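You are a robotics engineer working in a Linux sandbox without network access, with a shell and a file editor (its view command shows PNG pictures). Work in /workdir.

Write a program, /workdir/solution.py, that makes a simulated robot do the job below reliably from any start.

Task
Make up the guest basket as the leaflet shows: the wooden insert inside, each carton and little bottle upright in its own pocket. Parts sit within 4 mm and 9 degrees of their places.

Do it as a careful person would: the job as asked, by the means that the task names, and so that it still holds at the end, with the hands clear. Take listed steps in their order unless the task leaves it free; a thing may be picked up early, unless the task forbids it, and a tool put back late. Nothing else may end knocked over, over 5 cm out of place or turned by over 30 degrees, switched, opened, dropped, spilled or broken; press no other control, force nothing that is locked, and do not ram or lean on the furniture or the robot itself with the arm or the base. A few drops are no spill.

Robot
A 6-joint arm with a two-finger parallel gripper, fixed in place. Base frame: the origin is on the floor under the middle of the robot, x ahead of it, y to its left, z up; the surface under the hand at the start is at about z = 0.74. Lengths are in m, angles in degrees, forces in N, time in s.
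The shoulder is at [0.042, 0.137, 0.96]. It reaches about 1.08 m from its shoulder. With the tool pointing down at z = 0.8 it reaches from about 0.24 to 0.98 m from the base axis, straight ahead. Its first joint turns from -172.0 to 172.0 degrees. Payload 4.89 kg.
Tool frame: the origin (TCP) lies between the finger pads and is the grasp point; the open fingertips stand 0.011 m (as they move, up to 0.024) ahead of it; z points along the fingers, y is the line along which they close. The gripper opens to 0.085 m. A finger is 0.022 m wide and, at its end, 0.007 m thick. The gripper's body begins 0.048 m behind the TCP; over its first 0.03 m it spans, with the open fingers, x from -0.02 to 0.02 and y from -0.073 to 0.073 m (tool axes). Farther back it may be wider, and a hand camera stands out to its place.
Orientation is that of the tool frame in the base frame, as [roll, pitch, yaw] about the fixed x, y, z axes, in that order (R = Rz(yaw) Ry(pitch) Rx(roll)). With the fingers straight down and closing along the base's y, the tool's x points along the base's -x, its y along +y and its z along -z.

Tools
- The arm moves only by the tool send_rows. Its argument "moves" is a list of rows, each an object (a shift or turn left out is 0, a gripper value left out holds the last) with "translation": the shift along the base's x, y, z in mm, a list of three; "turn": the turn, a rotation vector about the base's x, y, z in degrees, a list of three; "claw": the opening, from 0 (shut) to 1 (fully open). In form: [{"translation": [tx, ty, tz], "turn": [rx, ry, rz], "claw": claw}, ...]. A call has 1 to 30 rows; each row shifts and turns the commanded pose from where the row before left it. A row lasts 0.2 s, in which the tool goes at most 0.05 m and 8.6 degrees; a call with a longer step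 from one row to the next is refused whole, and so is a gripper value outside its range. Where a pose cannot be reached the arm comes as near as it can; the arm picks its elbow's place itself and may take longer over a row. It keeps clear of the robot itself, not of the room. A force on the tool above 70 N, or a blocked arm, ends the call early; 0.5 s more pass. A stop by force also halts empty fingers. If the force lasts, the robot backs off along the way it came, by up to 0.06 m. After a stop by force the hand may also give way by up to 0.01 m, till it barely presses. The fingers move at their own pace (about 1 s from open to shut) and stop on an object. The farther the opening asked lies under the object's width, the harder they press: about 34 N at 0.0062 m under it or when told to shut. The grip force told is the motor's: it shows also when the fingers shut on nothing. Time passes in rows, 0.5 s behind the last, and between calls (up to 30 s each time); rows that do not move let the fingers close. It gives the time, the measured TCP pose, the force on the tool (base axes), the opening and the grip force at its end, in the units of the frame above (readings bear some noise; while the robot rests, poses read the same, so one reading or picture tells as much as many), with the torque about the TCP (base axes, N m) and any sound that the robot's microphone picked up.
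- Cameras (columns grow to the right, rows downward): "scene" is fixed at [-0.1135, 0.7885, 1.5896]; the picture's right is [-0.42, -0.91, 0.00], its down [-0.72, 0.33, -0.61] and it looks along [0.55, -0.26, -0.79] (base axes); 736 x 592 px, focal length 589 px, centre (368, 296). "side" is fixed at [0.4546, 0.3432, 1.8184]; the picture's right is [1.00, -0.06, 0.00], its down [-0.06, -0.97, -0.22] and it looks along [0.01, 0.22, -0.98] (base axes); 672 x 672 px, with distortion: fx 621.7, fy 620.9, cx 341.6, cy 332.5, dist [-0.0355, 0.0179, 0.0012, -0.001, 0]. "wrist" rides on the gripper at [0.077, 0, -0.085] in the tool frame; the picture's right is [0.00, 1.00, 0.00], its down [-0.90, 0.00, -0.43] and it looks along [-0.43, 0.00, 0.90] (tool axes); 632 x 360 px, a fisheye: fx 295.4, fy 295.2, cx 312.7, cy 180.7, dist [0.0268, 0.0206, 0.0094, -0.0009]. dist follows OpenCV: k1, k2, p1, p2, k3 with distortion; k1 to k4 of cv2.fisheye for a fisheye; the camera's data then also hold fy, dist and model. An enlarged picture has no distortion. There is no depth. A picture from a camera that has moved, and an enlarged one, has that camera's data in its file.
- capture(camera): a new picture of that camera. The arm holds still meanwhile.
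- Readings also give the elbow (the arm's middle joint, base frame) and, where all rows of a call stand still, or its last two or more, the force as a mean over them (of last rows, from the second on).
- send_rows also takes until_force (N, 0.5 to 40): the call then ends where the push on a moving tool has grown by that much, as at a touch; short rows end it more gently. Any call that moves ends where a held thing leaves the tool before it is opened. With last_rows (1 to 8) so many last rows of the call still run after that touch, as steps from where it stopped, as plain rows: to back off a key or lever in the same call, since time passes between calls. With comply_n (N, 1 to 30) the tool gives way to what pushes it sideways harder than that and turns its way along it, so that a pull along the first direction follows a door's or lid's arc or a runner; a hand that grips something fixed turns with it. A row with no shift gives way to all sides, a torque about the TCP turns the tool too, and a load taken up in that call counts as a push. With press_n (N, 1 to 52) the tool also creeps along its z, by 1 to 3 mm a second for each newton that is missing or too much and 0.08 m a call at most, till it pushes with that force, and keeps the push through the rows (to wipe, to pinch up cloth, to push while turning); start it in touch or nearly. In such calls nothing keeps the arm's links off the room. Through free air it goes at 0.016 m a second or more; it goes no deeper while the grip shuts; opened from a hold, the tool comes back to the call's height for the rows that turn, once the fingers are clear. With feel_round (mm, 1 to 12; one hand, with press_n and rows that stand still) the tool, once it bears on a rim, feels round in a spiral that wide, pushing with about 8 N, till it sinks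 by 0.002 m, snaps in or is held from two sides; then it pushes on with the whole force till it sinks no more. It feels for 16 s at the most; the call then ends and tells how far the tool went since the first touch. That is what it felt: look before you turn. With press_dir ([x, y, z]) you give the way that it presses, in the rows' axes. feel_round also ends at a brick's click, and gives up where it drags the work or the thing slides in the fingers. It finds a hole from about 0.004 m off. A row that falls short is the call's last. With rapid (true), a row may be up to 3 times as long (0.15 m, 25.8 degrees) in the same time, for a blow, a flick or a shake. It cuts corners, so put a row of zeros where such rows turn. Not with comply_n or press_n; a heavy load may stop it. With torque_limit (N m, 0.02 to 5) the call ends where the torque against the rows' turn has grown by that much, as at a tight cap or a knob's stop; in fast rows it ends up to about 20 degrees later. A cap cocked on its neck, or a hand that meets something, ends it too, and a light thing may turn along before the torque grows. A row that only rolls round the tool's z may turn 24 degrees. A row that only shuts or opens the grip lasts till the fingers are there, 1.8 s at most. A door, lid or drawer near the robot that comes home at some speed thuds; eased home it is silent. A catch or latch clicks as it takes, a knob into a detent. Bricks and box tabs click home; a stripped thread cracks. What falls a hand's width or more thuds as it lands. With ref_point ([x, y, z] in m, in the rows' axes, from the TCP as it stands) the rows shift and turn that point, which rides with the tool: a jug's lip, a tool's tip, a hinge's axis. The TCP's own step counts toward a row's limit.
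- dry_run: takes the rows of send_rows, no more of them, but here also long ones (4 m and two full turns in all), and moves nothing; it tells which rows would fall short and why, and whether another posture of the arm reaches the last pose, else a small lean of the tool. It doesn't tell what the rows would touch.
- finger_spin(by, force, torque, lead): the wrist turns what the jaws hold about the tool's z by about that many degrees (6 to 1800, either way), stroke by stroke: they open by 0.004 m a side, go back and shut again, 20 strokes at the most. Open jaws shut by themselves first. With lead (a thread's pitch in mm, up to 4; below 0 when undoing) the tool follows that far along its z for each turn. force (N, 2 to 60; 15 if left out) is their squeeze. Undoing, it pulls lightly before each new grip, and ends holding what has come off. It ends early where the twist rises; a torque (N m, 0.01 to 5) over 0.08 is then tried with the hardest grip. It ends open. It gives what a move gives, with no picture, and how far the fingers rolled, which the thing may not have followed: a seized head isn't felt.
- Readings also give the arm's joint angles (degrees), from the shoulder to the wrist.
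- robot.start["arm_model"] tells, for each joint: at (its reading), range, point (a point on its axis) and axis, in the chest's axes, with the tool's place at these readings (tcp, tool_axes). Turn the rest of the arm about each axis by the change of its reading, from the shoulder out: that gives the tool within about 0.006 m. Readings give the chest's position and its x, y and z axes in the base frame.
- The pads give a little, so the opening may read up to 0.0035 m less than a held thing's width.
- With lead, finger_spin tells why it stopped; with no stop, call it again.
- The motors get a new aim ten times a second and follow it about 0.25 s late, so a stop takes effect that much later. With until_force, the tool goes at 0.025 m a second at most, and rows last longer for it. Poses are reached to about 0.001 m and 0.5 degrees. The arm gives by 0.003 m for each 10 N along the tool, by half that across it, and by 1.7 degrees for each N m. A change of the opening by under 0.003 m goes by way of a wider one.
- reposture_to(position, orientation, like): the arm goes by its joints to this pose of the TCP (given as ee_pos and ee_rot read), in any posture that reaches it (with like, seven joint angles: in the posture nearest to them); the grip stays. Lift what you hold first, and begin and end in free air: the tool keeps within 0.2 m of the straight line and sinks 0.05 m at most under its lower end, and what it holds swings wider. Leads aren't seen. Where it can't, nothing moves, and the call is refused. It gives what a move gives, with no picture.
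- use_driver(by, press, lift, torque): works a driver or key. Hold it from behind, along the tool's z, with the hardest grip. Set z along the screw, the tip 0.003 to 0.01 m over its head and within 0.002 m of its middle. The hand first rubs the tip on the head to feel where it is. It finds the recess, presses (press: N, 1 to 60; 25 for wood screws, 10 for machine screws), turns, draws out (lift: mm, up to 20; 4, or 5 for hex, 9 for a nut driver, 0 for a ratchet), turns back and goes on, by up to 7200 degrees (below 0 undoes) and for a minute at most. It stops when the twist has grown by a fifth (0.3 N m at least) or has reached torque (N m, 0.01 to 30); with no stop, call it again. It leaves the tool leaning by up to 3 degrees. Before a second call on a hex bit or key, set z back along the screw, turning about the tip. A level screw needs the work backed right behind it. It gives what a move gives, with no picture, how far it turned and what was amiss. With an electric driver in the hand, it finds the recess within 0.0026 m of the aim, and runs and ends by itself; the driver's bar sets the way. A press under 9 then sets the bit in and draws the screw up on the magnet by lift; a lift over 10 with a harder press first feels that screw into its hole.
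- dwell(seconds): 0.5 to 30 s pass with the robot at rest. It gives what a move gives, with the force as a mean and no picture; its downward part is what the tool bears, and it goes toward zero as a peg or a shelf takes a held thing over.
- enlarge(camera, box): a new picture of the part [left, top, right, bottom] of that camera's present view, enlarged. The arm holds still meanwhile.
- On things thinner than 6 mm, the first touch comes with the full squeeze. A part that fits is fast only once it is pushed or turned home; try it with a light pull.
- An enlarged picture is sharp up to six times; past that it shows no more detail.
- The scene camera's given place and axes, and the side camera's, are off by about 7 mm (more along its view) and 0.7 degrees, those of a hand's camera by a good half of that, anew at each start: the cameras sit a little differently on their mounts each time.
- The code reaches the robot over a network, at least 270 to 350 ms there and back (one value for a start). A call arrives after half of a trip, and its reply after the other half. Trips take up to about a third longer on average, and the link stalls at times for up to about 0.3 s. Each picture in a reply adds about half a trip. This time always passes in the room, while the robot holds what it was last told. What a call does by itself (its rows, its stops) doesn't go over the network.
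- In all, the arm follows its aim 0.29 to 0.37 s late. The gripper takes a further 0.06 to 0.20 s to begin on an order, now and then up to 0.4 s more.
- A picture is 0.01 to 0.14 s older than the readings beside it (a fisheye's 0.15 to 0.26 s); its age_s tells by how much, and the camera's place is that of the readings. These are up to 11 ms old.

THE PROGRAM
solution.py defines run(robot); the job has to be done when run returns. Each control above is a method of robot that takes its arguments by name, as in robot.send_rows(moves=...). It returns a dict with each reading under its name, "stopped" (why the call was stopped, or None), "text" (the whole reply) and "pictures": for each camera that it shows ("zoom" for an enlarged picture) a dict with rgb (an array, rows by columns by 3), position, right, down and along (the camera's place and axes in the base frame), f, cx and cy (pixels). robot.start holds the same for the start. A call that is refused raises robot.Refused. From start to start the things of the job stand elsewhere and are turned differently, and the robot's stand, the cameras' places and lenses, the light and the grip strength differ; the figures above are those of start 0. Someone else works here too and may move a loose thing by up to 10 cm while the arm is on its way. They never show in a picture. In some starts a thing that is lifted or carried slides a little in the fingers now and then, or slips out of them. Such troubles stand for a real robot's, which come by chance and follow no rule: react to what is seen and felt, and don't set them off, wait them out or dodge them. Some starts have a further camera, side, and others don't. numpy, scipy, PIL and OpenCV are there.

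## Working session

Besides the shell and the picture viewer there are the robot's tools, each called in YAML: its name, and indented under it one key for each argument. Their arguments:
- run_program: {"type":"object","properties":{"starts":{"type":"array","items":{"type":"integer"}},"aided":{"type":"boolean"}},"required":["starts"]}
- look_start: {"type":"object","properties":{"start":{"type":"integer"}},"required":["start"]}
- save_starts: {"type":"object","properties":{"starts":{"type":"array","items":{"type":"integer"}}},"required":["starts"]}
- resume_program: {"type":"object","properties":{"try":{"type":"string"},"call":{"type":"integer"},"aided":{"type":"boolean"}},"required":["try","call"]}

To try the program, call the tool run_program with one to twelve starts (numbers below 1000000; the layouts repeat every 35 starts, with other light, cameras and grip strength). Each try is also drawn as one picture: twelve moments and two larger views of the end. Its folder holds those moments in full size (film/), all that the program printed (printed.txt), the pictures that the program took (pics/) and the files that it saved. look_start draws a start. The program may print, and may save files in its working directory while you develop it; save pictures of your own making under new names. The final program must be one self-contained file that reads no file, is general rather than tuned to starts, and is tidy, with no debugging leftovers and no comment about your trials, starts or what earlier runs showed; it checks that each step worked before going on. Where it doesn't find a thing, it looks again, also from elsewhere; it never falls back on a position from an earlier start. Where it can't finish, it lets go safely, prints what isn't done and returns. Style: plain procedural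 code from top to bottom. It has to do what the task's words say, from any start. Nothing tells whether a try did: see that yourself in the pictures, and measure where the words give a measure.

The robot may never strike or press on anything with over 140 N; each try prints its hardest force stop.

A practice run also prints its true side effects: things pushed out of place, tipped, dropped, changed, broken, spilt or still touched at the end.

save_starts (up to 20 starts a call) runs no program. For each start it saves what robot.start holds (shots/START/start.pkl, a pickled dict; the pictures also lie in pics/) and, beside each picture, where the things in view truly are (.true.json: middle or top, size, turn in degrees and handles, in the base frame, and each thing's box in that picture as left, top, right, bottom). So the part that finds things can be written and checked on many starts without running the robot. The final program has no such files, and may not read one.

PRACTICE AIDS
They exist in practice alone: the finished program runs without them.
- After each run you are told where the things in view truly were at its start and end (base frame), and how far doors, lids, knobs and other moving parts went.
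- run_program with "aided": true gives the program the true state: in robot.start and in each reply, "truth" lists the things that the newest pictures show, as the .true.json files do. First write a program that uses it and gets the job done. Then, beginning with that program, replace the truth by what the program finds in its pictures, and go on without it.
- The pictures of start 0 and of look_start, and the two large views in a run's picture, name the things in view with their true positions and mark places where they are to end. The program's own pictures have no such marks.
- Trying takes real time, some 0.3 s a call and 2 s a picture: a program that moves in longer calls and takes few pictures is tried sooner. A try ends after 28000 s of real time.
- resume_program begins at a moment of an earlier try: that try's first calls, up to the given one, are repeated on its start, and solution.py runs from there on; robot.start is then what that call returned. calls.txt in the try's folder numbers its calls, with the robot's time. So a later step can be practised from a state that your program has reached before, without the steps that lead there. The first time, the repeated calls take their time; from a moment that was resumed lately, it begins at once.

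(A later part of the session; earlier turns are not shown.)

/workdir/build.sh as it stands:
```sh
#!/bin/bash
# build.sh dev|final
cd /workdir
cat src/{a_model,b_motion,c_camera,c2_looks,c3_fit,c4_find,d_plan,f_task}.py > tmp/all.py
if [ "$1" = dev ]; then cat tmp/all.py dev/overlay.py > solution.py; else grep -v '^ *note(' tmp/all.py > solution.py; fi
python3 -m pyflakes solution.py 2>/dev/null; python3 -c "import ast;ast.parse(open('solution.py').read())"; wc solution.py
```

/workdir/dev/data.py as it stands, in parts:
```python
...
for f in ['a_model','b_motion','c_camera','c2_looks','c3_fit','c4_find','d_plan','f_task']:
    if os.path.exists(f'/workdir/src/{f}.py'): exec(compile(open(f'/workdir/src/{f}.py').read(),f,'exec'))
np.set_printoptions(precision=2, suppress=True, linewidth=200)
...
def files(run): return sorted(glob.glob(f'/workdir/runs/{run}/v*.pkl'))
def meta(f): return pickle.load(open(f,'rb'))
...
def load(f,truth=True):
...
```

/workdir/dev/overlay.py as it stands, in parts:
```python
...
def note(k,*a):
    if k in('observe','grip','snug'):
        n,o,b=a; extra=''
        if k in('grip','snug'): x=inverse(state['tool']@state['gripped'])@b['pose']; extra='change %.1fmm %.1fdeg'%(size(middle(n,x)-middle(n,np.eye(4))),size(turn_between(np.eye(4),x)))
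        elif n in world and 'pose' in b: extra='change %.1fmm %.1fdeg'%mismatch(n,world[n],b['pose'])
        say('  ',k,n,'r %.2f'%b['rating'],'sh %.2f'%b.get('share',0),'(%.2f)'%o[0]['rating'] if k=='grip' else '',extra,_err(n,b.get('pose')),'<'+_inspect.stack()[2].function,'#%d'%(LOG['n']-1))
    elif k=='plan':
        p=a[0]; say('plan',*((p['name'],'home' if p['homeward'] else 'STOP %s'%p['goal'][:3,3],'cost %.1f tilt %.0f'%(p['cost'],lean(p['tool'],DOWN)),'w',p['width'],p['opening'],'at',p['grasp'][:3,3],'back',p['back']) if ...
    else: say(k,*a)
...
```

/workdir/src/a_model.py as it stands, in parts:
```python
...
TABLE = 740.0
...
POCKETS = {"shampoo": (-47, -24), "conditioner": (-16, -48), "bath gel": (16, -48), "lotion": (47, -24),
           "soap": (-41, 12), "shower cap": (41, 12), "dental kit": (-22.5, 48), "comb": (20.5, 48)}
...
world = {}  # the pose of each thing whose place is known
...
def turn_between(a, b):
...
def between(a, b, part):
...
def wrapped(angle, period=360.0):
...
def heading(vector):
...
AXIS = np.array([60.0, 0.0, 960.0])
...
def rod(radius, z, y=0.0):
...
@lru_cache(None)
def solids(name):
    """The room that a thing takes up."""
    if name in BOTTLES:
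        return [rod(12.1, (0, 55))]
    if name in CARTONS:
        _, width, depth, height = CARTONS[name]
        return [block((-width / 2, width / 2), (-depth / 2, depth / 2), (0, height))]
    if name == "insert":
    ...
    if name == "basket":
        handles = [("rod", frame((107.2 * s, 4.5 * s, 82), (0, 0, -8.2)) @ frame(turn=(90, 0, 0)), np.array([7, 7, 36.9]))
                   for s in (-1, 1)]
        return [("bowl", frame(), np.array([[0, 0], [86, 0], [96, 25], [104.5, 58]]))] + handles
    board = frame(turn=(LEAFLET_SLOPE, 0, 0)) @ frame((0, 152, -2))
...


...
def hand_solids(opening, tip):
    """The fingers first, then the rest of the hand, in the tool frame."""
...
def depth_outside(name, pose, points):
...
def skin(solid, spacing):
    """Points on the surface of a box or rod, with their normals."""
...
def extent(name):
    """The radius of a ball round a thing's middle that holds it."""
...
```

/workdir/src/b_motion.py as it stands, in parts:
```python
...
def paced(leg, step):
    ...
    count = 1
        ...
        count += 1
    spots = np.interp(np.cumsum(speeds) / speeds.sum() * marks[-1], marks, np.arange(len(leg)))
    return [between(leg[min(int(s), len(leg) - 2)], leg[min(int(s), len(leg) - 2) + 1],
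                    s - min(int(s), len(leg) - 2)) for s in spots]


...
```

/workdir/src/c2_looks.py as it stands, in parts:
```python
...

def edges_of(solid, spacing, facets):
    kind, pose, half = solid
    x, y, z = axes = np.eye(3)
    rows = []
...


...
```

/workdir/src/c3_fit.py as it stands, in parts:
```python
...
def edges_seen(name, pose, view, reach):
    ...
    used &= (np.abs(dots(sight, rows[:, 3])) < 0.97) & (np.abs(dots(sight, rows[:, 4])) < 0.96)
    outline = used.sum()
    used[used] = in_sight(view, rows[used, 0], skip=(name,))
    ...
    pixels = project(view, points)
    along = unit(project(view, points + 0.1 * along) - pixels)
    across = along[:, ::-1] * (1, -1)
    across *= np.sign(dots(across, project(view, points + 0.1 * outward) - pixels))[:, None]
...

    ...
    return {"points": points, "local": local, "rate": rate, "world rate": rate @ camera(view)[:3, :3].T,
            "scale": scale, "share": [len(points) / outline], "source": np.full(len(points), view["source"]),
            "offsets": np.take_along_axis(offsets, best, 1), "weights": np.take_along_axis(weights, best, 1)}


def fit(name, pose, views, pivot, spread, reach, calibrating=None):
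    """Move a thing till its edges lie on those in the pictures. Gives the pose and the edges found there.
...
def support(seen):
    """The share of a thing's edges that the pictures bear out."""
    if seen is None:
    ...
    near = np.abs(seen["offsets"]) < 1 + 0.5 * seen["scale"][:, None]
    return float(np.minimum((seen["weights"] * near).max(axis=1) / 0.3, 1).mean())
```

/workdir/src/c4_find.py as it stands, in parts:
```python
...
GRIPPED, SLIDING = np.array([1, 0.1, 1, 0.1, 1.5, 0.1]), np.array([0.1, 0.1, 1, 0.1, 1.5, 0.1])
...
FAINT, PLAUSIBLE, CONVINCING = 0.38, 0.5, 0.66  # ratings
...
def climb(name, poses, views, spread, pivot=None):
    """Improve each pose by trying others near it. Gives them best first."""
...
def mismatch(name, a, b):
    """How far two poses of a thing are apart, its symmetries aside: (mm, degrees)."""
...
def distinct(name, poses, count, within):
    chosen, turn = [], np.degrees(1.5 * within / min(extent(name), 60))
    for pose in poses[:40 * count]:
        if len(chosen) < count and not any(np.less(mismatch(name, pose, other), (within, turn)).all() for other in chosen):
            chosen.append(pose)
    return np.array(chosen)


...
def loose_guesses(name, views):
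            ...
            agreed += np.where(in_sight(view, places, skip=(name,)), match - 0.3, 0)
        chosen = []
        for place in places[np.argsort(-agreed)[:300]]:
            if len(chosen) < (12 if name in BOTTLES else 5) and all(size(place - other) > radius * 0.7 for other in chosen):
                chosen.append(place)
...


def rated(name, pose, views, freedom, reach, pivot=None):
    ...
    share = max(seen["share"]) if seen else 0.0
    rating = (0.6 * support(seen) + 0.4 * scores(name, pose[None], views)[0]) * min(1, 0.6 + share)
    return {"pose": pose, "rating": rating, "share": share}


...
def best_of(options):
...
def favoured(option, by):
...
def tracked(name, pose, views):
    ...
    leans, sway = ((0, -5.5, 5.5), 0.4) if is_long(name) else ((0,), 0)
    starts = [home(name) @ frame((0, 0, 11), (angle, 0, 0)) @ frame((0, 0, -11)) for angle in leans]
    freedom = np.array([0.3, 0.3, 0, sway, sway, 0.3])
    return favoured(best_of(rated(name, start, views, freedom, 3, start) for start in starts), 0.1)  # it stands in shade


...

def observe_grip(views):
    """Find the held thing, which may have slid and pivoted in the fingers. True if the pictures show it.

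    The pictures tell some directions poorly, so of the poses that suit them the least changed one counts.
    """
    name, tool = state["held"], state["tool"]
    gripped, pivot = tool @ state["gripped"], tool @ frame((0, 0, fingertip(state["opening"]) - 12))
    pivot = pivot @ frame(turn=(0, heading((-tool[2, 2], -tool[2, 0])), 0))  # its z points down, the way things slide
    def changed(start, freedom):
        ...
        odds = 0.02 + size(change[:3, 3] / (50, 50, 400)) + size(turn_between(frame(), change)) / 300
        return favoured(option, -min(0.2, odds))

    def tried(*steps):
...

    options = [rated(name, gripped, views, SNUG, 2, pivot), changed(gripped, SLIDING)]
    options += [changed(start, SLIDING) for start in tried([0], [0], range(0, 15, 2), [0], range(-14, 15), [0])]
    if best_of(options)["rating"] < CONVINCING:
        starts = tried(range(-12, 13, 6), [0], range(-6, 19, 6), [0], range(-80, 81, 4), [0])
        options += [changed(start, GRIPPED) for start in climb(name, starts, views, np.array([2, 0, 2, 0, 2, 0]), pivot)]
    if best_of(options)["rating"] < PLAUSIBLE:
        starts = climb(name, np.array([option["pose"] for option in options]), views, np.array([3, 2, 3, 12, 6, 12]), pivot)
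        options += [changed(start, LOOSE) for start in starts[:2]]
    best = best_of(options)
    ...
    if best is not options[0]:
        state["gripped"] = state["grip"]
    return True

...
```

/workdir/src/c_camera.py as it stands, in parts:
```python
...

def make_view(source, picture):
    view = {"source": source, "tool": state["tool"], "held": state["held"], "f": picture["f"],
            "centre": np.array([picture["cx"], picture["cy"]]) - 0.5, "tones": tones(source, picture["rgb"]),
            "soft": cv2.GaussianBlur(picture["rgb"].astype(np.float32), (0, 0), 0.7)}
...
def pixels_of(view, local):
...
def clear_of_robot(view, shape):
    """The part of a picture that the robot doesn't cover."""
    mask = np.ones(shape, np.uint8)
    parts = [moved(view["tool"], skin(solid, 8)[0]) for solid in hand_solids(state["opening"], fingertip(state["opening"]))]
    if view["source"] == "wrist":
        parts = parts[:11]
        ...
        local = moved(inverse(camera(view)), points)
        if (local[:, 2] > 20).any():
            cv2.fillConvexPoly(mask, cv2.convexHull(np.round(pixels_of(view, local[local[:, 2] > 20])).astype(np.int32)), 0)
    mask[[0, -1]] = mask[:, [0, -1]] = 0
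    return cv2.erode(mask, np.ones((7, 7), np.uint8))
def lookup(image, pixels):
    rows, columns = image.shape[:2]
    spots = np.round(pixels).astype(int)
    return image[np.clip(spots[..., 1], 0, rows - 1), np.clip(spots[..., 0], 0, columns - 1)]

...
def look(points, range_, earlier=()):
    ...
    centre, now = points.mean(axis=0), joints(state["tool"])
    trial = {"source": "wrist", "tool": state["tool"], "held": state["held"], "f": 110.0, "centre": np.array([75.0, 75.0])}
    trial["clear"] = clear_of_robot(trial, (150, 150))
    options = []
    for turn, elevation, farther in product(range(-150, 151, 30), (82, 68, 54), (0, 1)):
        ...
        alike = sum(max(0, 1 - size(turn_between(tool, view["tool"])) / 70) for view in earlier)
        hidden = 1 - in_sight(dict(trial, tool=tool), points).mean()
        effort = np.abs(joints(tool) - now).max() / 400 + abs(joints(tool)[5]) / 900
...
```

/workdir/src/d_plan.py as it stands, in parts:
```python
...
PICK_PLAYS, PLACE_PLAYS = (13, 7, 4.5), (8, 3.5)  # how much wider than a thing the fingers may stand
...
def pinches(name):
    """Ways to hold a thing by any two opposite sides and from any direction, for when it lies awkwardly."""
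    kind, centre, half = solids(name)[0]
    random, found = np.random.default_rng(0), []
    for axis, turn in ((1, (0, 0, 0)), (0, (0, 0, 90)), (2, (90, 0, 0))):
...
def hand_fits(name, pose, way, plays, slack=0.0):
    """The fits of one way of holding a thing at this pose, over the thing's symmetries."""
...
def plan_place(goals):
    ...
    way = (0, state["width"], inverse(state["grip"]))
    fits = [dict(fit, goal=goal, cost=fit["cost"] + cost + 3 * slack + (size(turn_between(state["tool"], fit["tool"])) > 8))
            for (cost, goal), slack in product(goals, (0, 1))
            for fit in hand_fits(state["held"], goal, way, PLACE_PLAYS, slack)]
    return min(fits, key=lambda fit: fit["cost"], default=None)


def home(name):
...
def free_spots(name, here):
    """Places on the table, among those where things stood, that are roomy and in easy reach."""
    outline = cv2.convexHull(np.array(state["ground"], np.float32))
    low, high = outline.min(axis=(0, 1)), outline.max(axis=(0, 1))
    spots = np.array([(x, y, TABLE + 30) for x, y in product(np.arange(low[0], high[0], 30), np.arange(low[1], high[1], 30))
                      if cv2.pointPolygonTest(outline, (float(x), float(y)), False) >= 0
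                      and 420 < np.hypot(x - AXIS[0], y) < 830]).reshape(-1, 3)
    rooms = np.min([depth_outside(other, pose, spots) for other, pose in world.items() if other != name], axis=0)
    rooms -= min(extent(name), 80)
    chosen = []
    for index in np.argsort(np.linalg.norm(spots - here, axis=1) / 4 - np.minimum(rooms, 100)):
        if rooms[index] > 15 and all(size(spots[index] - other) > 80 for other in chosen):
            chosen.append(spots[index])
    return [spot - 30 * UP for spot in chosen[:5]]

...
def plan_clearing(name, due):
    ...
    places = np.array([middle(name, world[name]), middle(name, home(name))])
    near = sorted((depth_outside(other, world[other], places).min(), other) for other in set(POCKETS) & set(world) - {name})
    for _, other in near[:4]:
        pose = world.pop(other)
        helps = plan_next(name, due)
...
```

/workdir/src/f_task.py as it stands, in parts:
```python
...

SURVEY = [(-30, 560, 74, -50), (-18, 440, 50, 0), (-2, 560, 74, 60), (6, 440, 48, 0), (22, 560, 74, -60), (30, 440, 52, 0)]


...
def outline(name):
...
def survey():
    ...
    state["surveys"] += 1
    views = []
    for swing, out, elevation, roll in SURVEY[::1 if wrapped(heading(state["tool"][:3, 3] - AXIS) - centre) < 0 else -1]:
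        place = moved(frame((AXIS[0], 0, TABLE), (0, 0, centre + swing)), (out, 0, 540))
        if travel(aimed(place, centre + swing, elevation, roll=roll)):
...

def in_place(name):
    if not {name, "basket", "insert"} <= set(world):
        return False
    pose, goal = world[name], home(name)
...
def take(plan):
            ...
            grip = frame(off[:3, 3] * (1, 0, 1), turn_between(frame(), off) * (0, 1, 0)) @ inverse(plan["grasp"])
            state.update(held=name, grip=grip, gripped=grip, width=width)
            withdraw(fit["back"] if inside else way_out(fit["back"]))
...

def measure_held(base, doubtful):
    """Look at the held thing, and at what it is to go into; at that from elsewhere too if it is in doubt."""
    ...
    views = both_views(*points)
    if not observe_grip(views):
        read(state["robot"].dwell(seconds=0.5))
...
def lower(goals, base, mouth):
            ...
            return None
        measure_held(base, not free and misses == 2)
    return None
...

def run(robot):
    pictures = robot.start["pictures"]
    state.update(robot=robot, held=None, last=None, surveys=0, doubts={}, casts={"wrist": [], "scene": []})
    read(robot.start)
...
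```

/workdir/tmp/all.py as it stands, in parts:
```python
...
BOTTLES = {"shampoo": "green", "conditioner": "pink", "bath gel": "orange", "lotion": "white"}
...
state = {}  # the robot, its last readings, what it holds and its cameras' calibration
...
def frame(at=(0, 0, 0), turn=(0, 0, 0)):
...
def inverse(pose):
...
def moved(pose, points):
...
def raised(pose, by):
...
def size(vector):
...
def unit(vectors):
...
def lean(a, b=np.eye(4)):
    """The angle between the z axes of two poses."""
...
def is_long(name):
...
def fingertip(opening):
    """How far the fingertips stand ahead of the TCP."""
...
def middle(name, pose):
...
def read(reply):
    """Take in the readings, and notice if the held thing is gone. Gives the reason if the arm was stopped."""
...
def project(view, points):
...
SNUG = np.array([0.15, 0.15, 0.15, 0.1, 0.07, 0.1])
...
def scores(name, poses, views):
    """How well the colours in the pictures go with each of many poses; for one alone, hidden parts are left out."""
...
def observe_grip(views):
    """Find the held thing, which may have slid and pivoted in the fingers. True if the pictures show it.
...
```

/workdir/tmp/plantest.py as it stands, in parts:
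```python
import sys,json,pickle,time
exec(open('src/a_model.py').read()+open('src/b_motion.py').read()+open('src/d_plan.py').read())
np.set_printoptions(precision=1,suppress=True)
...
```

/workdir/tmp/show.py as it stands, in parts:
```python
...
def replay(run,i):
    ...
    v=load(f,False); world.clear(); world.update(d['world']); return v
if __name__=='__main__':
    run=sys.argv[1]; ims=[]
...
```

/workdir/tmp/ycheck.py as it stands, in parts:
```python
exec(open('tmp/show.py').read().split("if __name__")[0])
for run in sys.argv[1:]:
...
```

View /workdir/tmp/a.jpg

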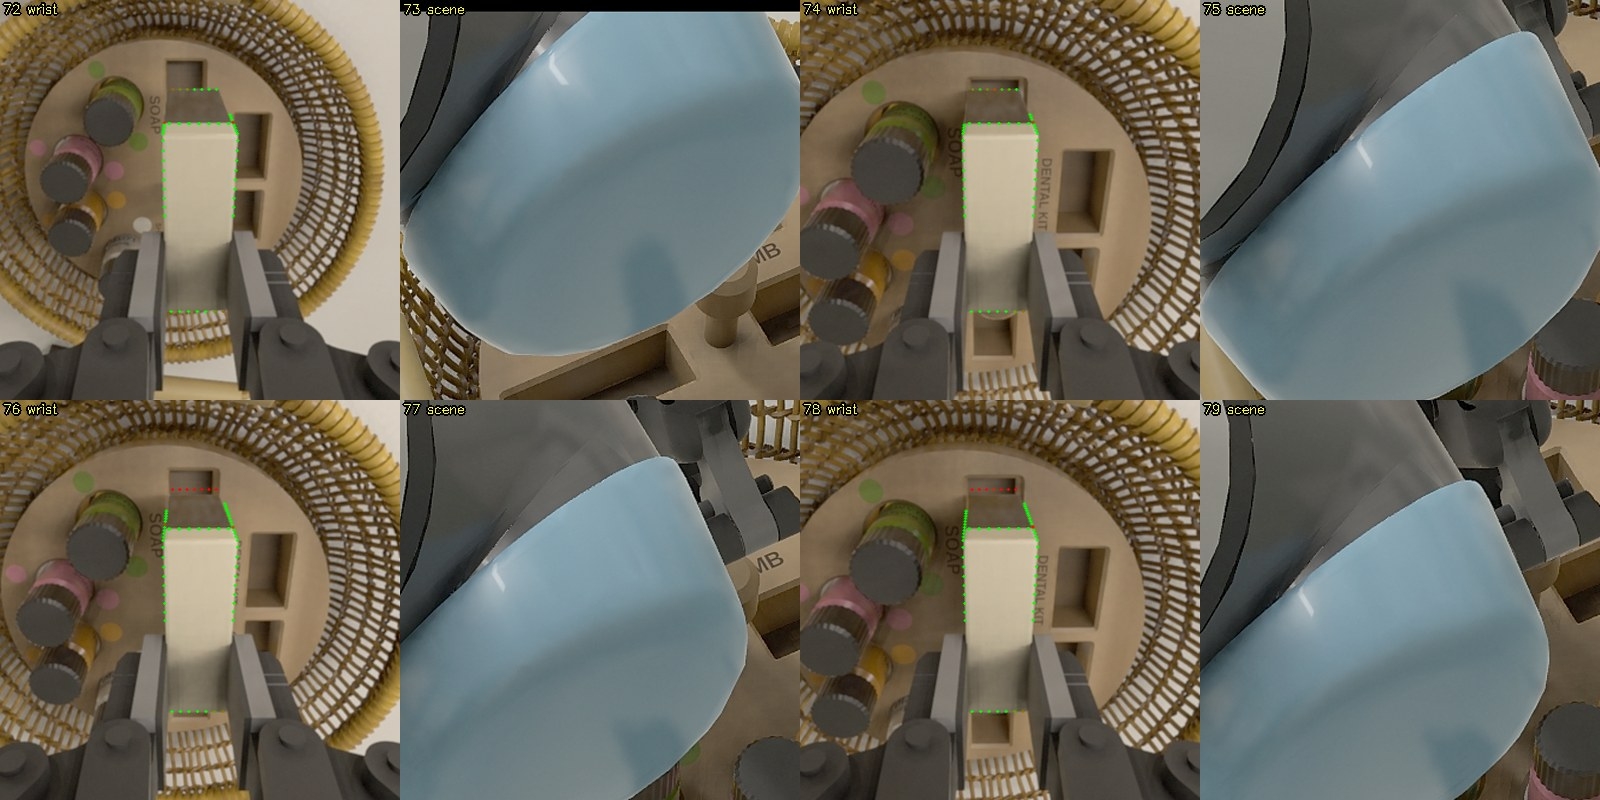

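```bash
cd /workdir && export OMP_NUM_THREADS=1 OPENBLAS_NUM_THREADS=1 && mkdir -p old/v5 && cp src/* old/v5/ && cat > tmp/g3.py <<'E'
exec(open('tmp/show.py').read().split("if __name__")[0])
run='021_start45'; G=meta(f'/workdir/runs/{run}/v074.pkl')['grip']; F=meta(f'/workdir/runs/{run}/v076.pkl')['grip']
for i in range(72,104,2):
    V=[replay(run,i),replay(run,i+1)]; out=[]
    tool=state['tool']; pivot=tool@frame((0,0,fingertip(state['opening'])-12))
    for g in (G,F):
        pose,seen=fit('soap',tool@g,V,pivot,SNUG*2,2)
        out+= [len(seen['points']),round(support(seen),2),round(scores('soap',pose[None],V)[0],2),'|']
    print(i,*out)
E
timeout 300 python3 tmp/g3.py
python3 - <<'E'
p='/workdir/src/c3_fit.py'
s=open(p).read()
s=s.replace('''    along = unit(project(view, points + 0.1 * along) - pixels)
''','''    lengths = np.linalg.norm(np.cross(sight[used], along), axis=1)
    along = unit(project(view, points + 0.1 * along) - pixels)
''')
s=s.replace('''"scale": scale, "share": [len(points) / outline], "source": np.full(len(points), view["source"]),
''','''"scale": scale, "lengths": lengths, "share": [len(points) / outline],
            "source": np.full(len(points), view["source"]),
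''')
s=s.replace('''    return float(np.minimum((seen["weights"] * near).max(axis=1) / 0.3, 1).mean())''','''    return float(np.average(np.minimum((seen["weights"] * near).max(axis=1) / 0.3, 1), weights=seen["lengths"] ** 2))''')
open(p,'w').write(s)
E
timeout 300 python3 tmp/g3.py
```

```text
72 58 0.94 0.44 | 71 0.87 0.66 |
74 58 0.93 0.45 | 71 0.96 0.58 |
76 58 0.94 0.44 | 71 0.88 0.65 |
78 58 0.91 0.45 | 71 0.89 0.57 |
80 58 0.94 0.44 | 71 0.88 0.64 |
82 58 0.91 0.45 | 71 0.88 0.56 |
84 58 0.93 0.44 | 71 0.89 0.64 |
86 58 0.91 0.45 | 71 0.88 0.56 |
88 58 0.95 0.44 | 71 0.89 0.63 |
90 58 0.9 0.45 | 71 0.87 0.58 |
92 58 0.94 0.44 | 71 0.9 0.64 |
94 58 0.9 0.45 | 71 0.88 0.57 |
96 59 0.93 0.44 | 71 0.89 0.65 |
98 58 0.89 0.45 | 71 0.88 0.56 |
100 58 0.96 0.44 | 71 0.88 0.64 |
102 59 0.9 0.45 | 71 0.88 0.57 |
72 58 0.94 0.44 | 71 0.83 0.66 |
74 58 0.93 0.45 | 71 0.95 0.58 |
76 58 0.93 0.44 | 71 0.83 0.65 |
78 58 0.9 0.45 | 71 0.84 0.57 |
80 58 0.93 0.44 | 71 0.83 0.64 |
82 58 0.9 0.45 | 71 0.83 0.56 |
84 58 0.91 0.44 | 71 0.83 0.64 |
86 58 0.9 0.45 | 71 0.83 0.56 |
88 58 0.94 0.44 | 71 0.83 0.63 |
90 58 0.89 0.45 | 71 0.82 0.58 |
92 58 0.93 0.44 | 71 0.85 0.64 |
94 58 0.88 0.45 | 71 0.84 0.57 |
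96 59 0.91 0.44 | 71 0.84 0.65 |
98 58 0.88 0.45 | 71 0.82 0.56 |
100 58 0.95 0.44 | 71 0.83 0.64 |
102 59 0.88 0.45 | 71 0.82 0.57 |
```

```bash
cd /workdir && export OMP_NUM_THREADS=1 OPENBLAS_NUM_THREADS=1 && cat > tmp/grip3.py <<'E'
exec(open('tmp/show.py').read().split("if __name__")[0])
rng=np.random.default_rng(1); R=[]; last={}
def note(k,n,o,b): last.update(o=o,b=b)
def cls(n): return 'bottle' if n in BOTTLES else 'long' if is_long(n) else 'insert' if n=='insert' else 'small'
def rated(name, pose, views, freedom, reach, pivot=None):
    pose, seen = fit(name, pose, views, frame(middle(name, pose)) if pivot is None else pivot, freedom * reach, reach)
    share = max(seen["share"]) if seen else 0.0
    s2=support(seen); s0=support(dict(seen,lengths=seen['lengths']*0+1)) if seen else 0; c=scores(name, pose[None], views)[0]
    rating = (0.6 * s2 + 0.4 * c) * min(1, 0.6 + share)
    return {"pose": pose, "rating": rating, "share": share,'s2':s2,'s0':s0,'c':c,'raw':rating}
for run in sys.argv[2:]:
    M=[meta(f) for f in files(run)]; seen={}
    for i,d in enumerate(M[:-3]):
        if not('measure_held' in d['tag'][:3] and d['source']=='wrist' and 'look' not in d['tag']): continue
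        n=d['held']; t=M[i+1]['truth'].get(n); p=d['tool']@d['grip']
        c=moved(p,(0,0,33)) if n=='insert' else middle(n,p)
        if size(c-np.array(t['centre'])*1000)>1.3 or abs(lean(p)-t['tilt'])>1 or lean(p)>5 or seen.get(n,0)>1: continue
        seen[n]=seen.get(n,0)+1; V=[replay(run,i),replay(run,i+1)]; G=d['grip']
        for mode,views in (('both',V),('wrist',V[:1])):
            for slip in (0,1):
                piv=d['tool']@frame((0,0,fingertip(d['opening'])-12)); ang=rng.uniform(-7,7)
                g=inverse(d['tool'])@raised(piv@frame(turn=(0,ang,0))@inverse(piv)@p,rng.uniform(2,7)) if slip else G
                state.update(grip=g,gripped=g); ok=observe_grip(views)
                R.append((run,i,cls(n),mode,slip,[(o['s0'],o['s2'],o['c'],o['share'],o['raw']-o['rating'],size((o['pose']-p)[:2,3]),(o['pose']-p)[2,3],lean(o['pose'],p)) for o in last['o']]))
    pickle.dump(R,open(f'tmp/h_{sys.argv[1]}.pkl','wb'))
E
(timeout 560 python3 -u tmp/grip3.py a $(ls runs | grep ^021) > tmp/ha.log 2>&1 &) ; timeout 560 python3 -u tmp/grip3.py b $(ls runs | grep ^020) > tmp/hb.log 2>&1; sleep 5; cat tmp/ha.log tmp/hb.log; ls -la tmp/h_*
```

```text
-rw-r--r-- 1 agent agent 636079 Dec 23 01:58 tmp/h_a.pkl
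-rw-r--r-- 1 agent agent 618966 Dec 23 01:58 tmp/h_b.pkl
```

```bash
cd /workdir && cat > tmp/h.py <<'E'
import pickle,numpy as np,collections
R=pickle.load(open('tmp/h_a.pkl','rb'))+pickle.load(open('tmp/h_b.pkl','rb'))
print(len(R))
def ev(k,w,pen=1.0):
    S=collections.defaultdict(list)
    for run,i,c,mode,slip,O in R:
        O=np.array(O); r=((1-w)*O[:,k]+w*O[:,2])*np.minimum(1,.6+O[:,3])-pen*O[:,4]
        b=O[r.argmax()]; S[c,mode,slip].append(b[5])
    return S
keys=None
for k,w,pen in [(0,.4,1),(1,.4,1),(0,.2,1),(1,.2,1),(1,.1,1),(1,0,1),(1,.2,1.5),(1,.1,1.5),(1,.2,.6)]:
    S=ev(k,w,pen)
    if not keys: keys=sorted(S); print(' '*14,*['%s%s%d(%d)'%(a[:3],b[0],c,len(S[a,b,c])) for a,b,c in keys])
    print('%d %.1f %.1f     '%(k,w,pen),*['%9d'%(np.array(S[q])>2).sum() for q in keys],'| tot',[sum((np.array(S[q])>2).sum() for q in keys if q[2]==s) for s in (0,1)])
E
python3 tmp/h.py
```

```text
1640
               botb0(190) botb1(190) botw0(190) botw1(190) insb0(42) insb1(42) insw0(42) insw1(42) lonb0(89) lonb1(89) lonw0(89) lonw1(89) smab0(89) smab1(89) smaw0(89) smaw1(89)
0 0.4 1.0              0         1         0         8         0         0         0         0         0         3         0        10         1         6         2         9 | tot [np.int64(3), np.int64(37)]
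1 0.4 1.0              1         1         1         5         0         0         0         0         0         2         0         9         1         7         2         8 | tot [np.int64(5), np.int64(32)]
0 0.2 1.0              0         1         1         9         0         0         0         0         1         2         0         8         1         4         1         9 | tot [np.int64(4), np.int64(33)]
1 0.2 1.0              1         2         2         6         0         0         0         0         1         2         0         8         1         4         1         8 | tot [np.int64(6), np.int64(30)]
1 0.1 1.0              1         2         2         8         0         0         0         0         1         2         0         8         1         4         1         8 | tot [np.int64(6), np.int64(32)]
1 0.0 1.0              1         2         2        10         0         0         0         0         1         2         0         8         0         4         0         7 | tot [np.int64(4), np.int64(33)]
1 0.2 1.5              0         2         0         8         0         0         0         0         0         2         0        10         0         7         0         8 | tot [np.int64(0), np.int64(37)]
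1 0.1 1.5              0         2         0         8         0         0         0         0         0         2         0        10         0         7         0         8 | tot [np.int64(0), np.int64(37)]
1 0.2 0.6              1         1         4         9         0         0         0         0         2         2         0         9         1         3         2         8 | tot [np.int64(10), np.int64(32)]
```

```bash
cd /workdir && export OMP_NUM_THREADS=1 OPENBLAS_NUM_THREADS=1 && python3 - <<'E'
def sub(p,*pairs):
    s=open(p).read()
    for a,b in pairs:
        assert s.count(a)==1,(p,a,s.count(a))
        s=s.replace(a,b)
    open(p,'w').write(s)
sub('src/c3_fit.py',('''    """The share of a thing's edges that the pictures bear out."""''','''    """The share of a thing's edges that the pictures bear out; those seen end on count for little."""'''))
sub('src/c4_find.py',
('''    rating = (0.6 * support(seen) + 0.4 * scores(name, pose[None], views)[0]) * min(1, 0.6 + share)
    return {"pose": pose, "rating": rating, "share": share}
''','''    weights = (0.8, 0.2) if name == state["held"] else (0.6, 0.4)  # colours matter less where there is no mistaking it
    rating = np.dot(weights, (support(seen), scores(name, pose[None], views)[0])) * min(1, 0.6 + share)
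    return {"pose": pose, "rating": rating, "share": share}
'''),
('''def observe_grip(views):''','''def observe_grip(views, missed):'''),
('''    The pictures tell some directions poorly, so of the poses that suit them the least changed one counts.
''','''    The pictures tell some directions poorly, so of the poses that suit them the least changed one counts.
    A change is likelier once the thing has missed its place.
'''),
('''    gripped, pivot = tool @ state["gripped"], tool @ frame((0, 0, fingertip(state["opening"]) - 12))''',
 '''    gripped, pivot = tool @ state["grips"][-1], tool @ frame((0, 0, fingertip(state["opening"]) - 12))'''),
('''        return favoured(option, -min(0.2, odds))''','''        return favoured(option, -min(0.2, odds * (0.8 if missed else 1.5)))'''),
('''    options = [rated(name, gripped, views, SNUG, 2, pivot), changed(gripped, SLIDING)]
    options += [changed(start, SLIDING) for start in tried([0], [0], range(0, 15, 2), [0], range(-14, 15), [0])]
    if best_of(options)["rating"] < CONVINCING:
''','''    options = [rated(name, tool @ grip, views, SNUG, 2, pivot) for grip in state["grips"][::-1]]
    options += [changed(start, SLIDING) for start in (gripped, *tried([0], [0], range(0, 15, 2), [0], range(-14, 15), [0]))]
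    if missed or best_of(options)["rating"] < CONVINCING:
'''),
('''        state["gripped"] = state["grip"]
''','''        state["grips"] = [state["grips"][0], state["grip"]]
'''))
sub('src/f_task.py',
('grip=grip, gripped=grip,','grip=grip, grips=[grip],'),
('''def measure_held(base, doubtful):''','''def measure_held(base, missed, doubtful):'''),
('''    if not observe_grip(views):''','''    if not observe_grip(views, missed):'''),
('''measure_held(base, not free and misses == 2)''','''measure_held(base, not free, not free and misses == 2)'''))
sub('dev/overlay.py',("state['gripped']","state['grips'][-1]"))
E
cat > tmp/g4.py <<'E'
exec(open('tmp/show.py').read().split("if __name__")[0])
run='021_start45'; G=meta(f'/workdir/runs/{run}/v074.pkl')['grip']; F=meta(f'/workdir/runs/{run}/v076.pkl')['grip']
def note(k,n,o,b): print('   ',[round(x['rating'],2) for x in o],end=' ')
for i in range(72,90,2):
    V=[replay(run,i),replay(run,i+1)]
    for grips,m in (([G],False),([G],True),([G,F],True)):
        state['grips']=grips; observe_grip(V,m); print(i,m,len(grips),round(lean(state['grip'],G),1))
E
timeout 300 python3 tmp/g4.py
```

```text
    [np.float64(0.84), np.float64(0.81), np.float64(0.61), np.float64(0.62), np.float64(0.8), np.float64(0.6)] 72 False 1 0.0
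    [np.float64(0.84), np.float64(0.82), np.float64(0.66), np.float64(0.67), np.float64(0.82), np.float64(0.65), np.float64(0.77), np.float64(0.53), np.float64(0.52), np.float64(0.53)] 72 True 1 0.0
    [np.float64(0.8), np.float64(0.84), np.float64(0.82), np.float64(0.67), np.float64(0.81), np.float64(0.66), np.float64(0.67), np.float64(0.5), np.float64(0.66), np.float64(0.67), np.float64(0.58)] 72 True 2 0.0
    [np.float64(0.83), np.float64(0.83), np.float64(0.83), np.float64(0.83), np.float64(0.58), np.float64(0.59)] 74 False 1 0.0
    [np.float64(0.83), np.float64(0.85), np.float64(0.85), np.float64(0.85), np.float64(0.65), np.float64(0.65), np.float64(0.55), np.float64(0.55), np.float64(0.55), np.float64(0.77)] 74 True 1 2.5
    [np.float64(0.88), np.float64(0.83), np.float64(0.87), np.float64(0.64), np.float64(0.86), np.float64(0.86), np.float64(0.65), np.float64(0.57), np.float64(0.51), np.float64(0.56), np.float64(0.54)] 74 True 2 2.5
    [np.float64(0.83), np.float64(0.8), np.float64(0.65), np.float64(0.8), np.float64(0.62), np.float64(0.66)] 76 False 1 0.0
    [np.float64(0.83), np.float64(0.82), np.float64(0.7), np.float64(0.81), np.float64(0.66), np.float64(0.71), np.float64(0.55), np.float64(0.56), np.float64(0.51), np.float64(0.67)] 76 True 1 0.0
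    [np.float64(0.79), np.float64(0.83), np.float64(0.81), np.float64(0.81), np.float64(0.71), np.float64(0.68), np.float64(0.71), np.float64(0.58), np.float64(0.55), np.float64(0.57), np.float64(0.81)] 76 True 2 0.0
    [np.float64(0.81), np.float64(0.78), np.float64(0.68), np.float64(0.68), np.float64(0.52), np.float64(0.78)] 78 False 1 0.0
    [np.float64(0.81), np.float64(0.79), np.float64(0.73), np.float64(0.72), np.float64(0.59), np.float64(0.8), np.float64(0.54), np.float64(0.56), np.float64(0.54), np.float64(0.5)] 78 True 1 0.0
    [np.float64(0.79), np.float64(0.81), np.float64(0.79), np.float64(0.73), np.float64(0.62), np.float64(0.73), np.float64(0.62), np.float64(0.52), np.float64(0.58), np.float64(0.59), np.float64(0.73)] 78 True 2 0.0
    [np.float64(0.84), np.float64(0.8), np.float64(0.61), np.float64(0.8), np.float64(0.62), np.float64(0.61)] 80 False 1 0.0
    [np.float64(0.84), np.float64(0.82), np.float64(0.65), np.float64(0.82), np.float64(0.68), np.float64(0.65), np.float64(0.54), np.float64(0.54), np.float64(0.5), np.float64(0.66)] 80 True 1 0.0
    [np.float64(0.79), np.float64(0.84), np.float64(0.81), np.float64(0.69), np.float64(0.81), np.float64(0.67), np.float64(0.66), np.float64(0.56), np.float64(0.51), np.float64(0.55), np.float64(0.54)] 80 True 2 0.0
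    [np.float64(0.81), np.float64(0.78), np.float64(0.7), np.float64(0.7), np.float64(0.52), np.float64(0.78)] 82 False 1 0.0
    [np.float64(0.81), np.float64(0.8), np.float64(0.74), np.float64(0.74), np.float64(0.59), np.float64(0.8), np.float64(0.5), np.float64(0.5), np.float64(0.55), np.float64(0.49)] 82 True 1 0.0
    [np.float64(0.78), np.float64(0.81), np.float64(0.79), np.float64(0.61), np.float64(0.75), np.float64(0.62), np.float64(0.75), np.float64(0.54), np.float64(0.53), np.float64(0.54), np.float64(0.48)] 82 True 2 0.0
    [np.float64(0.82), np.float64(0.79), np.float64(0.63), np.float64(0.62), np.float64(0.79), np.float64(0.64)] 84 False 1 0.0
    [np.float64(0.82), np.float64(0.81), np.float64(0.69), np.float64(0.68), np.float64(0.8), np.float64(0.68), np.float64(0.52), np.float64(0.52), np.float64(0.68), np.float64(0.58)] 84 True 1 0.0
    [np.float64(0.79), np.float64(0.82), np.float64(0.8), np.float64(0.68), np.float64(0.69), np.float64(0.81), np.float64(0.69), np.float64(0.51), np.float64(0.59), np.float64(0.59), np.float64(0.69)] 84 True 2 0.0
    [np.float64(0.81), np.float64(0.78), np.float64(0.72), np.float64(0.53), np.float64(0.78), np.float64(0.72)] 86 False 1 0.0
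    [np.float64(0.81), np.float64(0.8), np.float64(0.76), np.float64(0.6), np.float64(0.8), np.float64(0.76), np.float64(0.55), np.float64(0.56), np.float64(0.57), np.float64(0.48)] 86 True 1 0.0
    [np.float64(0.78), np.float64(0.81), np.float64(0.79), np.float64(0.62), np.float64(0.77), np.float64(0.77), np.float64(0.6), np.float64(0.52), np.float64(0.6), np.float64(0.51), np.float64(0.5)] 86 True 2 0.0
    [np.float64(0.84), np.float64(0.81), np.float64(0.66), np.float64(0.81), np.float64(0.66), np.float64(0.52)] 88 False 1 0.0
    [np.float64(0.84), np.float64(0.82), np.float64(0.71), np.float64(0.82), np.float64(0.71), np.float64(0.59), np.float64(0.57), np.float64(0.49), np.float64(0.63), np.float64(0.54)] 88 True 1 0.0
    [np.float64(0.79), np.float64(0.84), np.float64(0.81), np.float64(0.81), np.float64(0.71), np.float64(0.61), np.float64(0.81), np.float64(0.57), np.float64(0.59), np.float64(0.56), np.float64(0.57)] 88 True 2 0.0
```

```bash
cd /workdir && ./build.sh final && awk 'length>120{print FILENAME": "NR": "length}' solution.py; python3 - <<'E'
import ast,re
src=open('/workdir/solution.py').read(); t=ast.parse(src)
defs=[]
for n in t.body:
    if isinstance(n,ast.FunctionDef): defs.append(n.name)
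    elif isinstance(n,ast.Assign):
        for x in ast.walk(n.targets[0]):
            if isinstance(x,ast.Name): defs.append(x.id)
    elif isinstance(n,(ast.Import,ast.ImportFrom)): defs+=[a.asname or a.name for a in n.names]
loads=[x.id for x in ast.walk(t) if isinstance(x,ast.Name) and isinstance(x.ctx,ast.Load)]
print('unused',[d for d in defs if d not in loads])
print('dups',[d for d in set(defs) if defs.count(d)>1])
for f in ast.walk(t):
    if isinstance(f,ast.FunctionDef):
        st={x.id for x in ast.walk(f) if isinstance(x,ast.Name) and isinstance(x.ctx,ast.Store)}|{a.arg for a in f.args.args}
        ld={x.id for x in ast.walk(f) if isinstance(x,ast.Name) and isinstance(x.ctx,ast.Load)}
        if st-ld-{'_'}: print(f.name,'unused locals',st-ld-{'_'})
        if st&set(defs): print(f.name,'shadows',st&set(defs))
print('no doc',[n.name for n in t.body if isinstance(n,ast.FunctionDef) and not ast.get_docstring(n) and n.end_lineno-n.lineno>4])
E
```

```text
 1678 10402 79858 solution.py
solution.py: 165: 122
solution.py: 496: 124
solution.py: 505: 124
solution.py: 541: 123
solution.py: 900: 123
solution.py: 953: 124
solution.py: 1019: 121
solution.py: 1090: 124
solution.py: 1093: 121
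solution.py: 1095: 124
solution.py: 1248: 124
solution.py: 1291: 124
solution.py: 1338: 124
solution.py: 1352: 123
solution.py: 1373: 121
unused ['run']
dups []
middle unused locals {'kind', 'half'}
extent unused locals {'centre'}
paced shadows {'spots'}
lookup shadows {'spots'}
edges_seen shadows {'outline'}
hand_fits shadows {'fit'}
plan_place shadows {'fit'}
free_spots shadows {'outline', 'spots'}
take shadows {'fit'}
no doc ['make_view', 'edges_of', 'distinct', 'in_place', 'run']
```

```bash
cd /workdir && cat > tmp/sub.py <<'E'
def sub(p,*pairs):
    s=open(p).read()
    for a,b in pairs:
        assert s.count(a)==1,(p,a,s.count(a))
        s=s.replace(a,b)
    open(p,'w').write(s)
E
python3 - <<'E'
exec(open('tmp/sub.py').read())
sub('src/a_model.py',
('''        handles = [("rod", frame((107.2 * s, 4.5 * s, 82), (0, 0, -8.2)) @ frame(turn=(90, 0, 0)), np.array([7, 7, 36.9]))
                   for s in (-1, 1)]
''','''        places = [frame((107.2 * s, 4.5 * s, 82), (0, 0, -8.2)) @ frame(turn=(90, 0, 0)) for s in (-1, 1)]
        handles = [("rod", place, np.array([7, 7, 36.9])) for place in places]
'''),
('''    kind, centre, half = solids(name)[0]
    return moved(pose, centre[:3, 3])''','''    _, centre, _ = solids(name)[0]
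    return moved(pose, centre[:3, 3])'''),
('''    kind, centre, half = solids(name)[0]
    return {"basket"''','''    kind, _, half = solids(name)[0]
    return {"basket"'''),
('''def solids(name):
    """The room that a thing takes up."""''','''def solids(name):
    """The room that a thing takes up, as solids: (kind, pose, half sizes), or a bowl's section for the sizes."""'''))
sub('src/b_motion.py',
('''    spots = np.interp(np.cumsum(speeds) / speeds.sum() * marks[-1], marks, np.arange(len(leg)))
    return [between(leg[min(int(s), len(leg) - 2)], leg[min(int(s), len(leg) - 2) + 1],
                    s - min(int(s), len(leg) - 2)) for s in spots]
''','''    stages = np.interp(np.cumsum(speeds) / speeds.sum() * marks[-1], marks, np.arange(len(leg)))
    passed = np.minimum(stages.astype(int), len(leg) - 2)
    return [between(leg[index], leg[index + 1], stage - index) for stage, index in zip(stages, passed)]
'''))
sub('src/c_camera.py',
('''    parts = [moved(view["tool"], skin(solid, 8)[0]) for solid in hand_solids(state["opening"], fingertip(state["opening"]))]
''','''    hand = hand_solids(state["opening"], fingertip(state["opening"]))
    parts = [moved(view["tool"], skin(solid, 8)[0]) for solid in hand]
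'''),
('''        if (local[:, 2] > 20).any():
            cv2.fillConvexPoly(mask, cv2.convexHull(np.round(pixels_of(view, local[local[:, 2] > 20])).astype(np.int32)), 0)
''','''        pixels = np.round(pixels_of(view, local[local[:, 2] > 20])).astype(np.int32)
        if len(pixels):
            cv2.fillConvexPoly(mask, cv2.convexHull(pixels), 0)
'''),
('''    spots = np.round(pixels).astype(int)
    return image[np.clip(spots[..., 1], 0, rows - 1), np.clip(spots[..., 0], 0, columns - 1)]''',
'''    cells = np.round(pixels).astype(int)
    return image[np.clip(cells[..., 1], 0, rows - 1), np.clip(cells[..., 0], 0, columns - 1)]'''),
('''    trial = {"source": "wrist", "tool": state["tool"], "held": state["held"], "f": 110.0, "centre": np.array([75.0, 75.0])}
    trial["clear"] = clear_of_robot(trial, (150, 150))
''','''    blank = {"source": "wrist", "tool": state["tool"], "held": state["held"], "f": 110.0, "centre": np.full(2, 75.0)}
    blank["clear"] = clear_of_robot(blank, (150, 150))
'''),
('dict(trial, tool=tool)','dict(blank, tool=tool)'),
('''def make_view(source, picture):
''','''def make_view(source, picture):
    """A picture made ready for measuring, with the robot's state when it was taken."""
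'''))
sub('src/c2_looks.py',('''def edges_of(solid, spacing, facets):
''','''def edges_of(solid, spacing, facets):
    """The rows for all edges of a box or rod."""
'''))
sub('src/c3_fit.py',('outline = used.sum()','expected = used.sum()'),('len(points) / outline','len(points) / expected'))
sub('src/c4_find.py',
('''    chosen, turn = [], np.degrees(1.5 * within / min(extent(name), 60))
    for pose in poses[:40 * count]:
        if len(chosen) < count and not any(np.less(mismatch(name, pose, other), (within, turn)).all() for other in chosen):
''','''    """The first so many poses that are unlike each other."""
    chosen, limits = [], (within, np.degrees(1.5 * within / min(extent(name), 60)))
    for pose in poses[:40 * count]:
        if len(chosen) < count and not any(np.less(mismatch(name, pose, other), limits).all() for other in chosen):
'''),
('''        chosen = []
        for place in places[np.argsort(-agreed)[:300]]:
            if len(chosen) < (12 if name in BOTTLES else 5) and all(''','''        chosen, most = [], 12 if name in BOTTLES else 5
        for place in places[np.argsort(-agreed)[:300]]:
            if len(chosen) < most and all('''),
('''    starts = [home(name) @ frame((0, 0, 11), (angle, 0, 0)) @ frame((0, 0, -11)) for angle in leans]
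    freedom = np.array([0.3, 0.3, 0, sway, sway, 0.3])
    return favoured(best_of(rated(name, start, views, freedom, 3, start) for start in starts), 0.1)  # it stands in shade
''','''    starts = [home(name) @ frame((0, 0, 11), (angle, 0, 0)) @ frame((0, 0, -11)) for angle in leans]
    options = [rated(name, start, views, np.array([0.3, 0.3, 0, sway, sway, 0.3]), 3, start) for start in starts]
    return favoured(best_of(options), 0.1)  # it stands in shade
'''),
('''    options += [changed(start, SLIDING) for start in (gripped, *tried([0], [0], range(0, 15, 2), [0], range(-14, 15), [0]))]
''','''    starts = tried([0], [0], range(0, 15, 2), [0], range(-14, 15), [0])
    options += [changed(start, SLIDING) for start in (gripped, *starts)]
'''),
('''        options += [changed(start, GRIPPED) for start in climb(name, starts, views, np.array([2, 0, 2, 0, 2, 0]), pivot)]
''','''        starts = climb(name, starts, views, np.array([2, 0, 2, 0, 2, 0]), pivot)
        options += [changed(start, GRIPPED) for start in starts]
'''),
('''        starts = climb(name, np.array([option["pose"] for option in options]), views, np.array([3, 2, 3, 12, 6, 12]), pivot)
''','''        starts = np.array([option["pose"] for option in options])
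        starts = climb(name, starts, views, np.array([3, 2, 3, 12, 6, 12]), pivot)
'''))
sub('src/d_plan.py',
('''    fits = [dict(fit, goal=goal, cost=fit["cost"] + cost + 3 * slack + (size(turn_between(state["tool"], fit["tool"])) > 8))
            for (cost, goal), slack in product(goals, (0, 1))
            for fit in hand_fits(state["held"], goal, way, PLACE_PLAYS, slack)]
    return min(fits, key=lambda fit: fit["cost"], default=None)
''','''    places = []
    for (cost, goal), slack in product(goals, (0, 1)):
        for place in hand_fits(state["held"], goal, way, PLACE_PLAYS, slack):
            turned = size(turn_between(state["tool"], place["tool"])) > 8
            places.append(dict(place, goal=goal, cost=place["cost"] + cost + 3 * slack + turned))
    return min(places, key=lambda place: place["cost"], default=None)
'''),
('''    outline = cv2.convexHull(np.array(state["ground"], np.float32))
    low, high = outline.min(axis=(0, 1)), outline.max(axis=(0, 1))
    spots = np.array([(x, y, TABLE + 30) for x, y in product(np.arange(low[0], high[0], 30), np.arange(low[1], high[1], 30))
                      if cv2.pointPolygonTest(outline, (float(x), float(y)), False) >= 0
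                      and 420 < np.hypot(x - AXIS[0], y) < 830]).reshape(-1, 3)
    rooms = np.min([depth_outside(other, pose, spots) for other, pose in world.items() if other != name], axis=0)
    rooms -= min(extent(name), 80)
    chosen = []
    for index in np.argsort(np.linalg.norm(spots - here, axis=1) / 4 - np.minimum(rooms, 100)):
        if rooms[index] > 15 and all(size(spots[index] - other) > 80 for other in chosen):
            chosen.append(spots[index])
''','''    border = cv2.convexHull(np.array(state["ground"], np.float32))
    low, high = border.min(axis=(0, 1)), border.max(axis=(0, 1))
    grid = product(np.arange(low[0], high[0], 30), np.arange(low[1], high[1], 30))
    spots = np.array([(x, y, TABLE + 30) for x, y in grid if 420 < np.hypot(x - AXIS[0], y) < 830
                      and cv2.pointPolygonTest(border, (float(x), float(y)), False) >= 0]).reshape(-1, 3)
    rooms = np.min([depth_outside(other, pose, spots) for other, pose in world.items() if other != name], axis=0)
    rooms -= min(extent(name), 80)
    chosen = []
    for index in np.argsort(np.linalg.norm(spots - here, axis=1) / 4 - np.minimum(rooms, 100)):
        if rooms[index] > 15 and all(size(spots[index] - other) > 80 for other in chosen):
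            chosen.append(spots[index])
'''),
('''    near = sorted((depth_outside(other, world[other], places).min(), other) for other in set(POCKETS) & set(world) - {name})
    for _, other in near[:4]:
''','''    others = [other for other in POCKETS if other in world and other != name]
    for other in sorted(others, key=lambda other: depth_outside(other, world[other], places).min())[:4]:
'''))
sub('src/f_task.py',
('''SURVEY = [(-30, 560, 74, -50), (-18, 440, 50, 0), (-2, 560, 74, 60), (6, 440, 48, 0), (22, 560, 74, -60), (30, 440, 52, 0)]
''','''# Where the hand's camera stands to look the table over: swing and reach about the robot, elevation and roll.
SURVEY = [(-30, 560, 74, -50), (-18, 440, 50, 0), (-2, 560, 74, 60),
          (6, 440, 48, 0), (22, 560, 74, -60), (30, 440, 52, 0)]
'''),
('''    views = []
    for swing, out, elevation, roll in SURVEY[::1 if wrapped(heading(state["tool"][:3, 3] - AXIS) - centre) < 0 else -1]:
''','''    views, order = [], 1 if wrapped(heading(state["tool"][:3, 3] - AXIS) - centre) < 0 else -1
    for swing, out, elevation, roll in SURVEY[::order]:
'''),
('''def in_place(name):
''','''def in_place(name):
    """Whether a thing was last seen in its place, with a little of the allowance to spare."""
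'''),
('''def run(robot):
''','''def run(robot):
    """Find everything, then work and check until the basket is made up or nothing more can be done."""
'''))
import re
# names that shadow functions
for f in ['c3_fit','c4_find']:
    s=open(f'src/{f}.py').read()
    s=re.sub(r'(?<![\w"])fit\(','fit_edges(',s); s=re.sub(r'(?<![\w"])spots\(','patches(',s)
    open(f'src/{f}.py','w').write(s)
E
grep -n 'fit_edges\|patches(' src/*; ./build.sh final && awk 'length>120{print FILENAME": "NR": "length}' solution.py; grep -n '\bfit(' src/* dev/*.py
```

```text
src/c3_fit.py:63:def fit_edges(name, pose, views, pivot, spread, reach, calibrating=None):
src/c4_find.py:76:def patches(view, colour, radius):
src/c4_find.py:136:        for ray in patches(view, colour, radius):
src/c4_find.py:149:        places = [at_heights(view, ray, heights) for view in views for ray in patches(view, colour, radius)]
src/c4_find.py:167:    pose, seen = fit_edges(name, pose, views, frame(middle(name, pose)) if pivot is None else pivot, freedom * reach, reach)
src/c4_find.py:324:            pose = fit_edges(name, world[name], views, pivot, LEVEL * (5 if riding else 0.2), reach, source)[0]
 1692 10538 80695 solution.py
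solution.py: 966: 124
```

```bash
cd /workdir && python3 - <<'E'
exec(open('tmp/sub.py').read())
sub('src/c4_find.py',('''    pose, seen = fit_edges(name, pose, views, frame(middle(name, pose)) if pivot is None else pivot, freedom * reach, reach)
''','''    pivot = frame(middle(name, pose)) if pivot is None else pivot
    pose, seen = fit_edges(name, pose, views, pivot, freedom * reach, reach)
'''))
E
./build.sh dev
```

```text
 1772 10881 85585 solution.py
```

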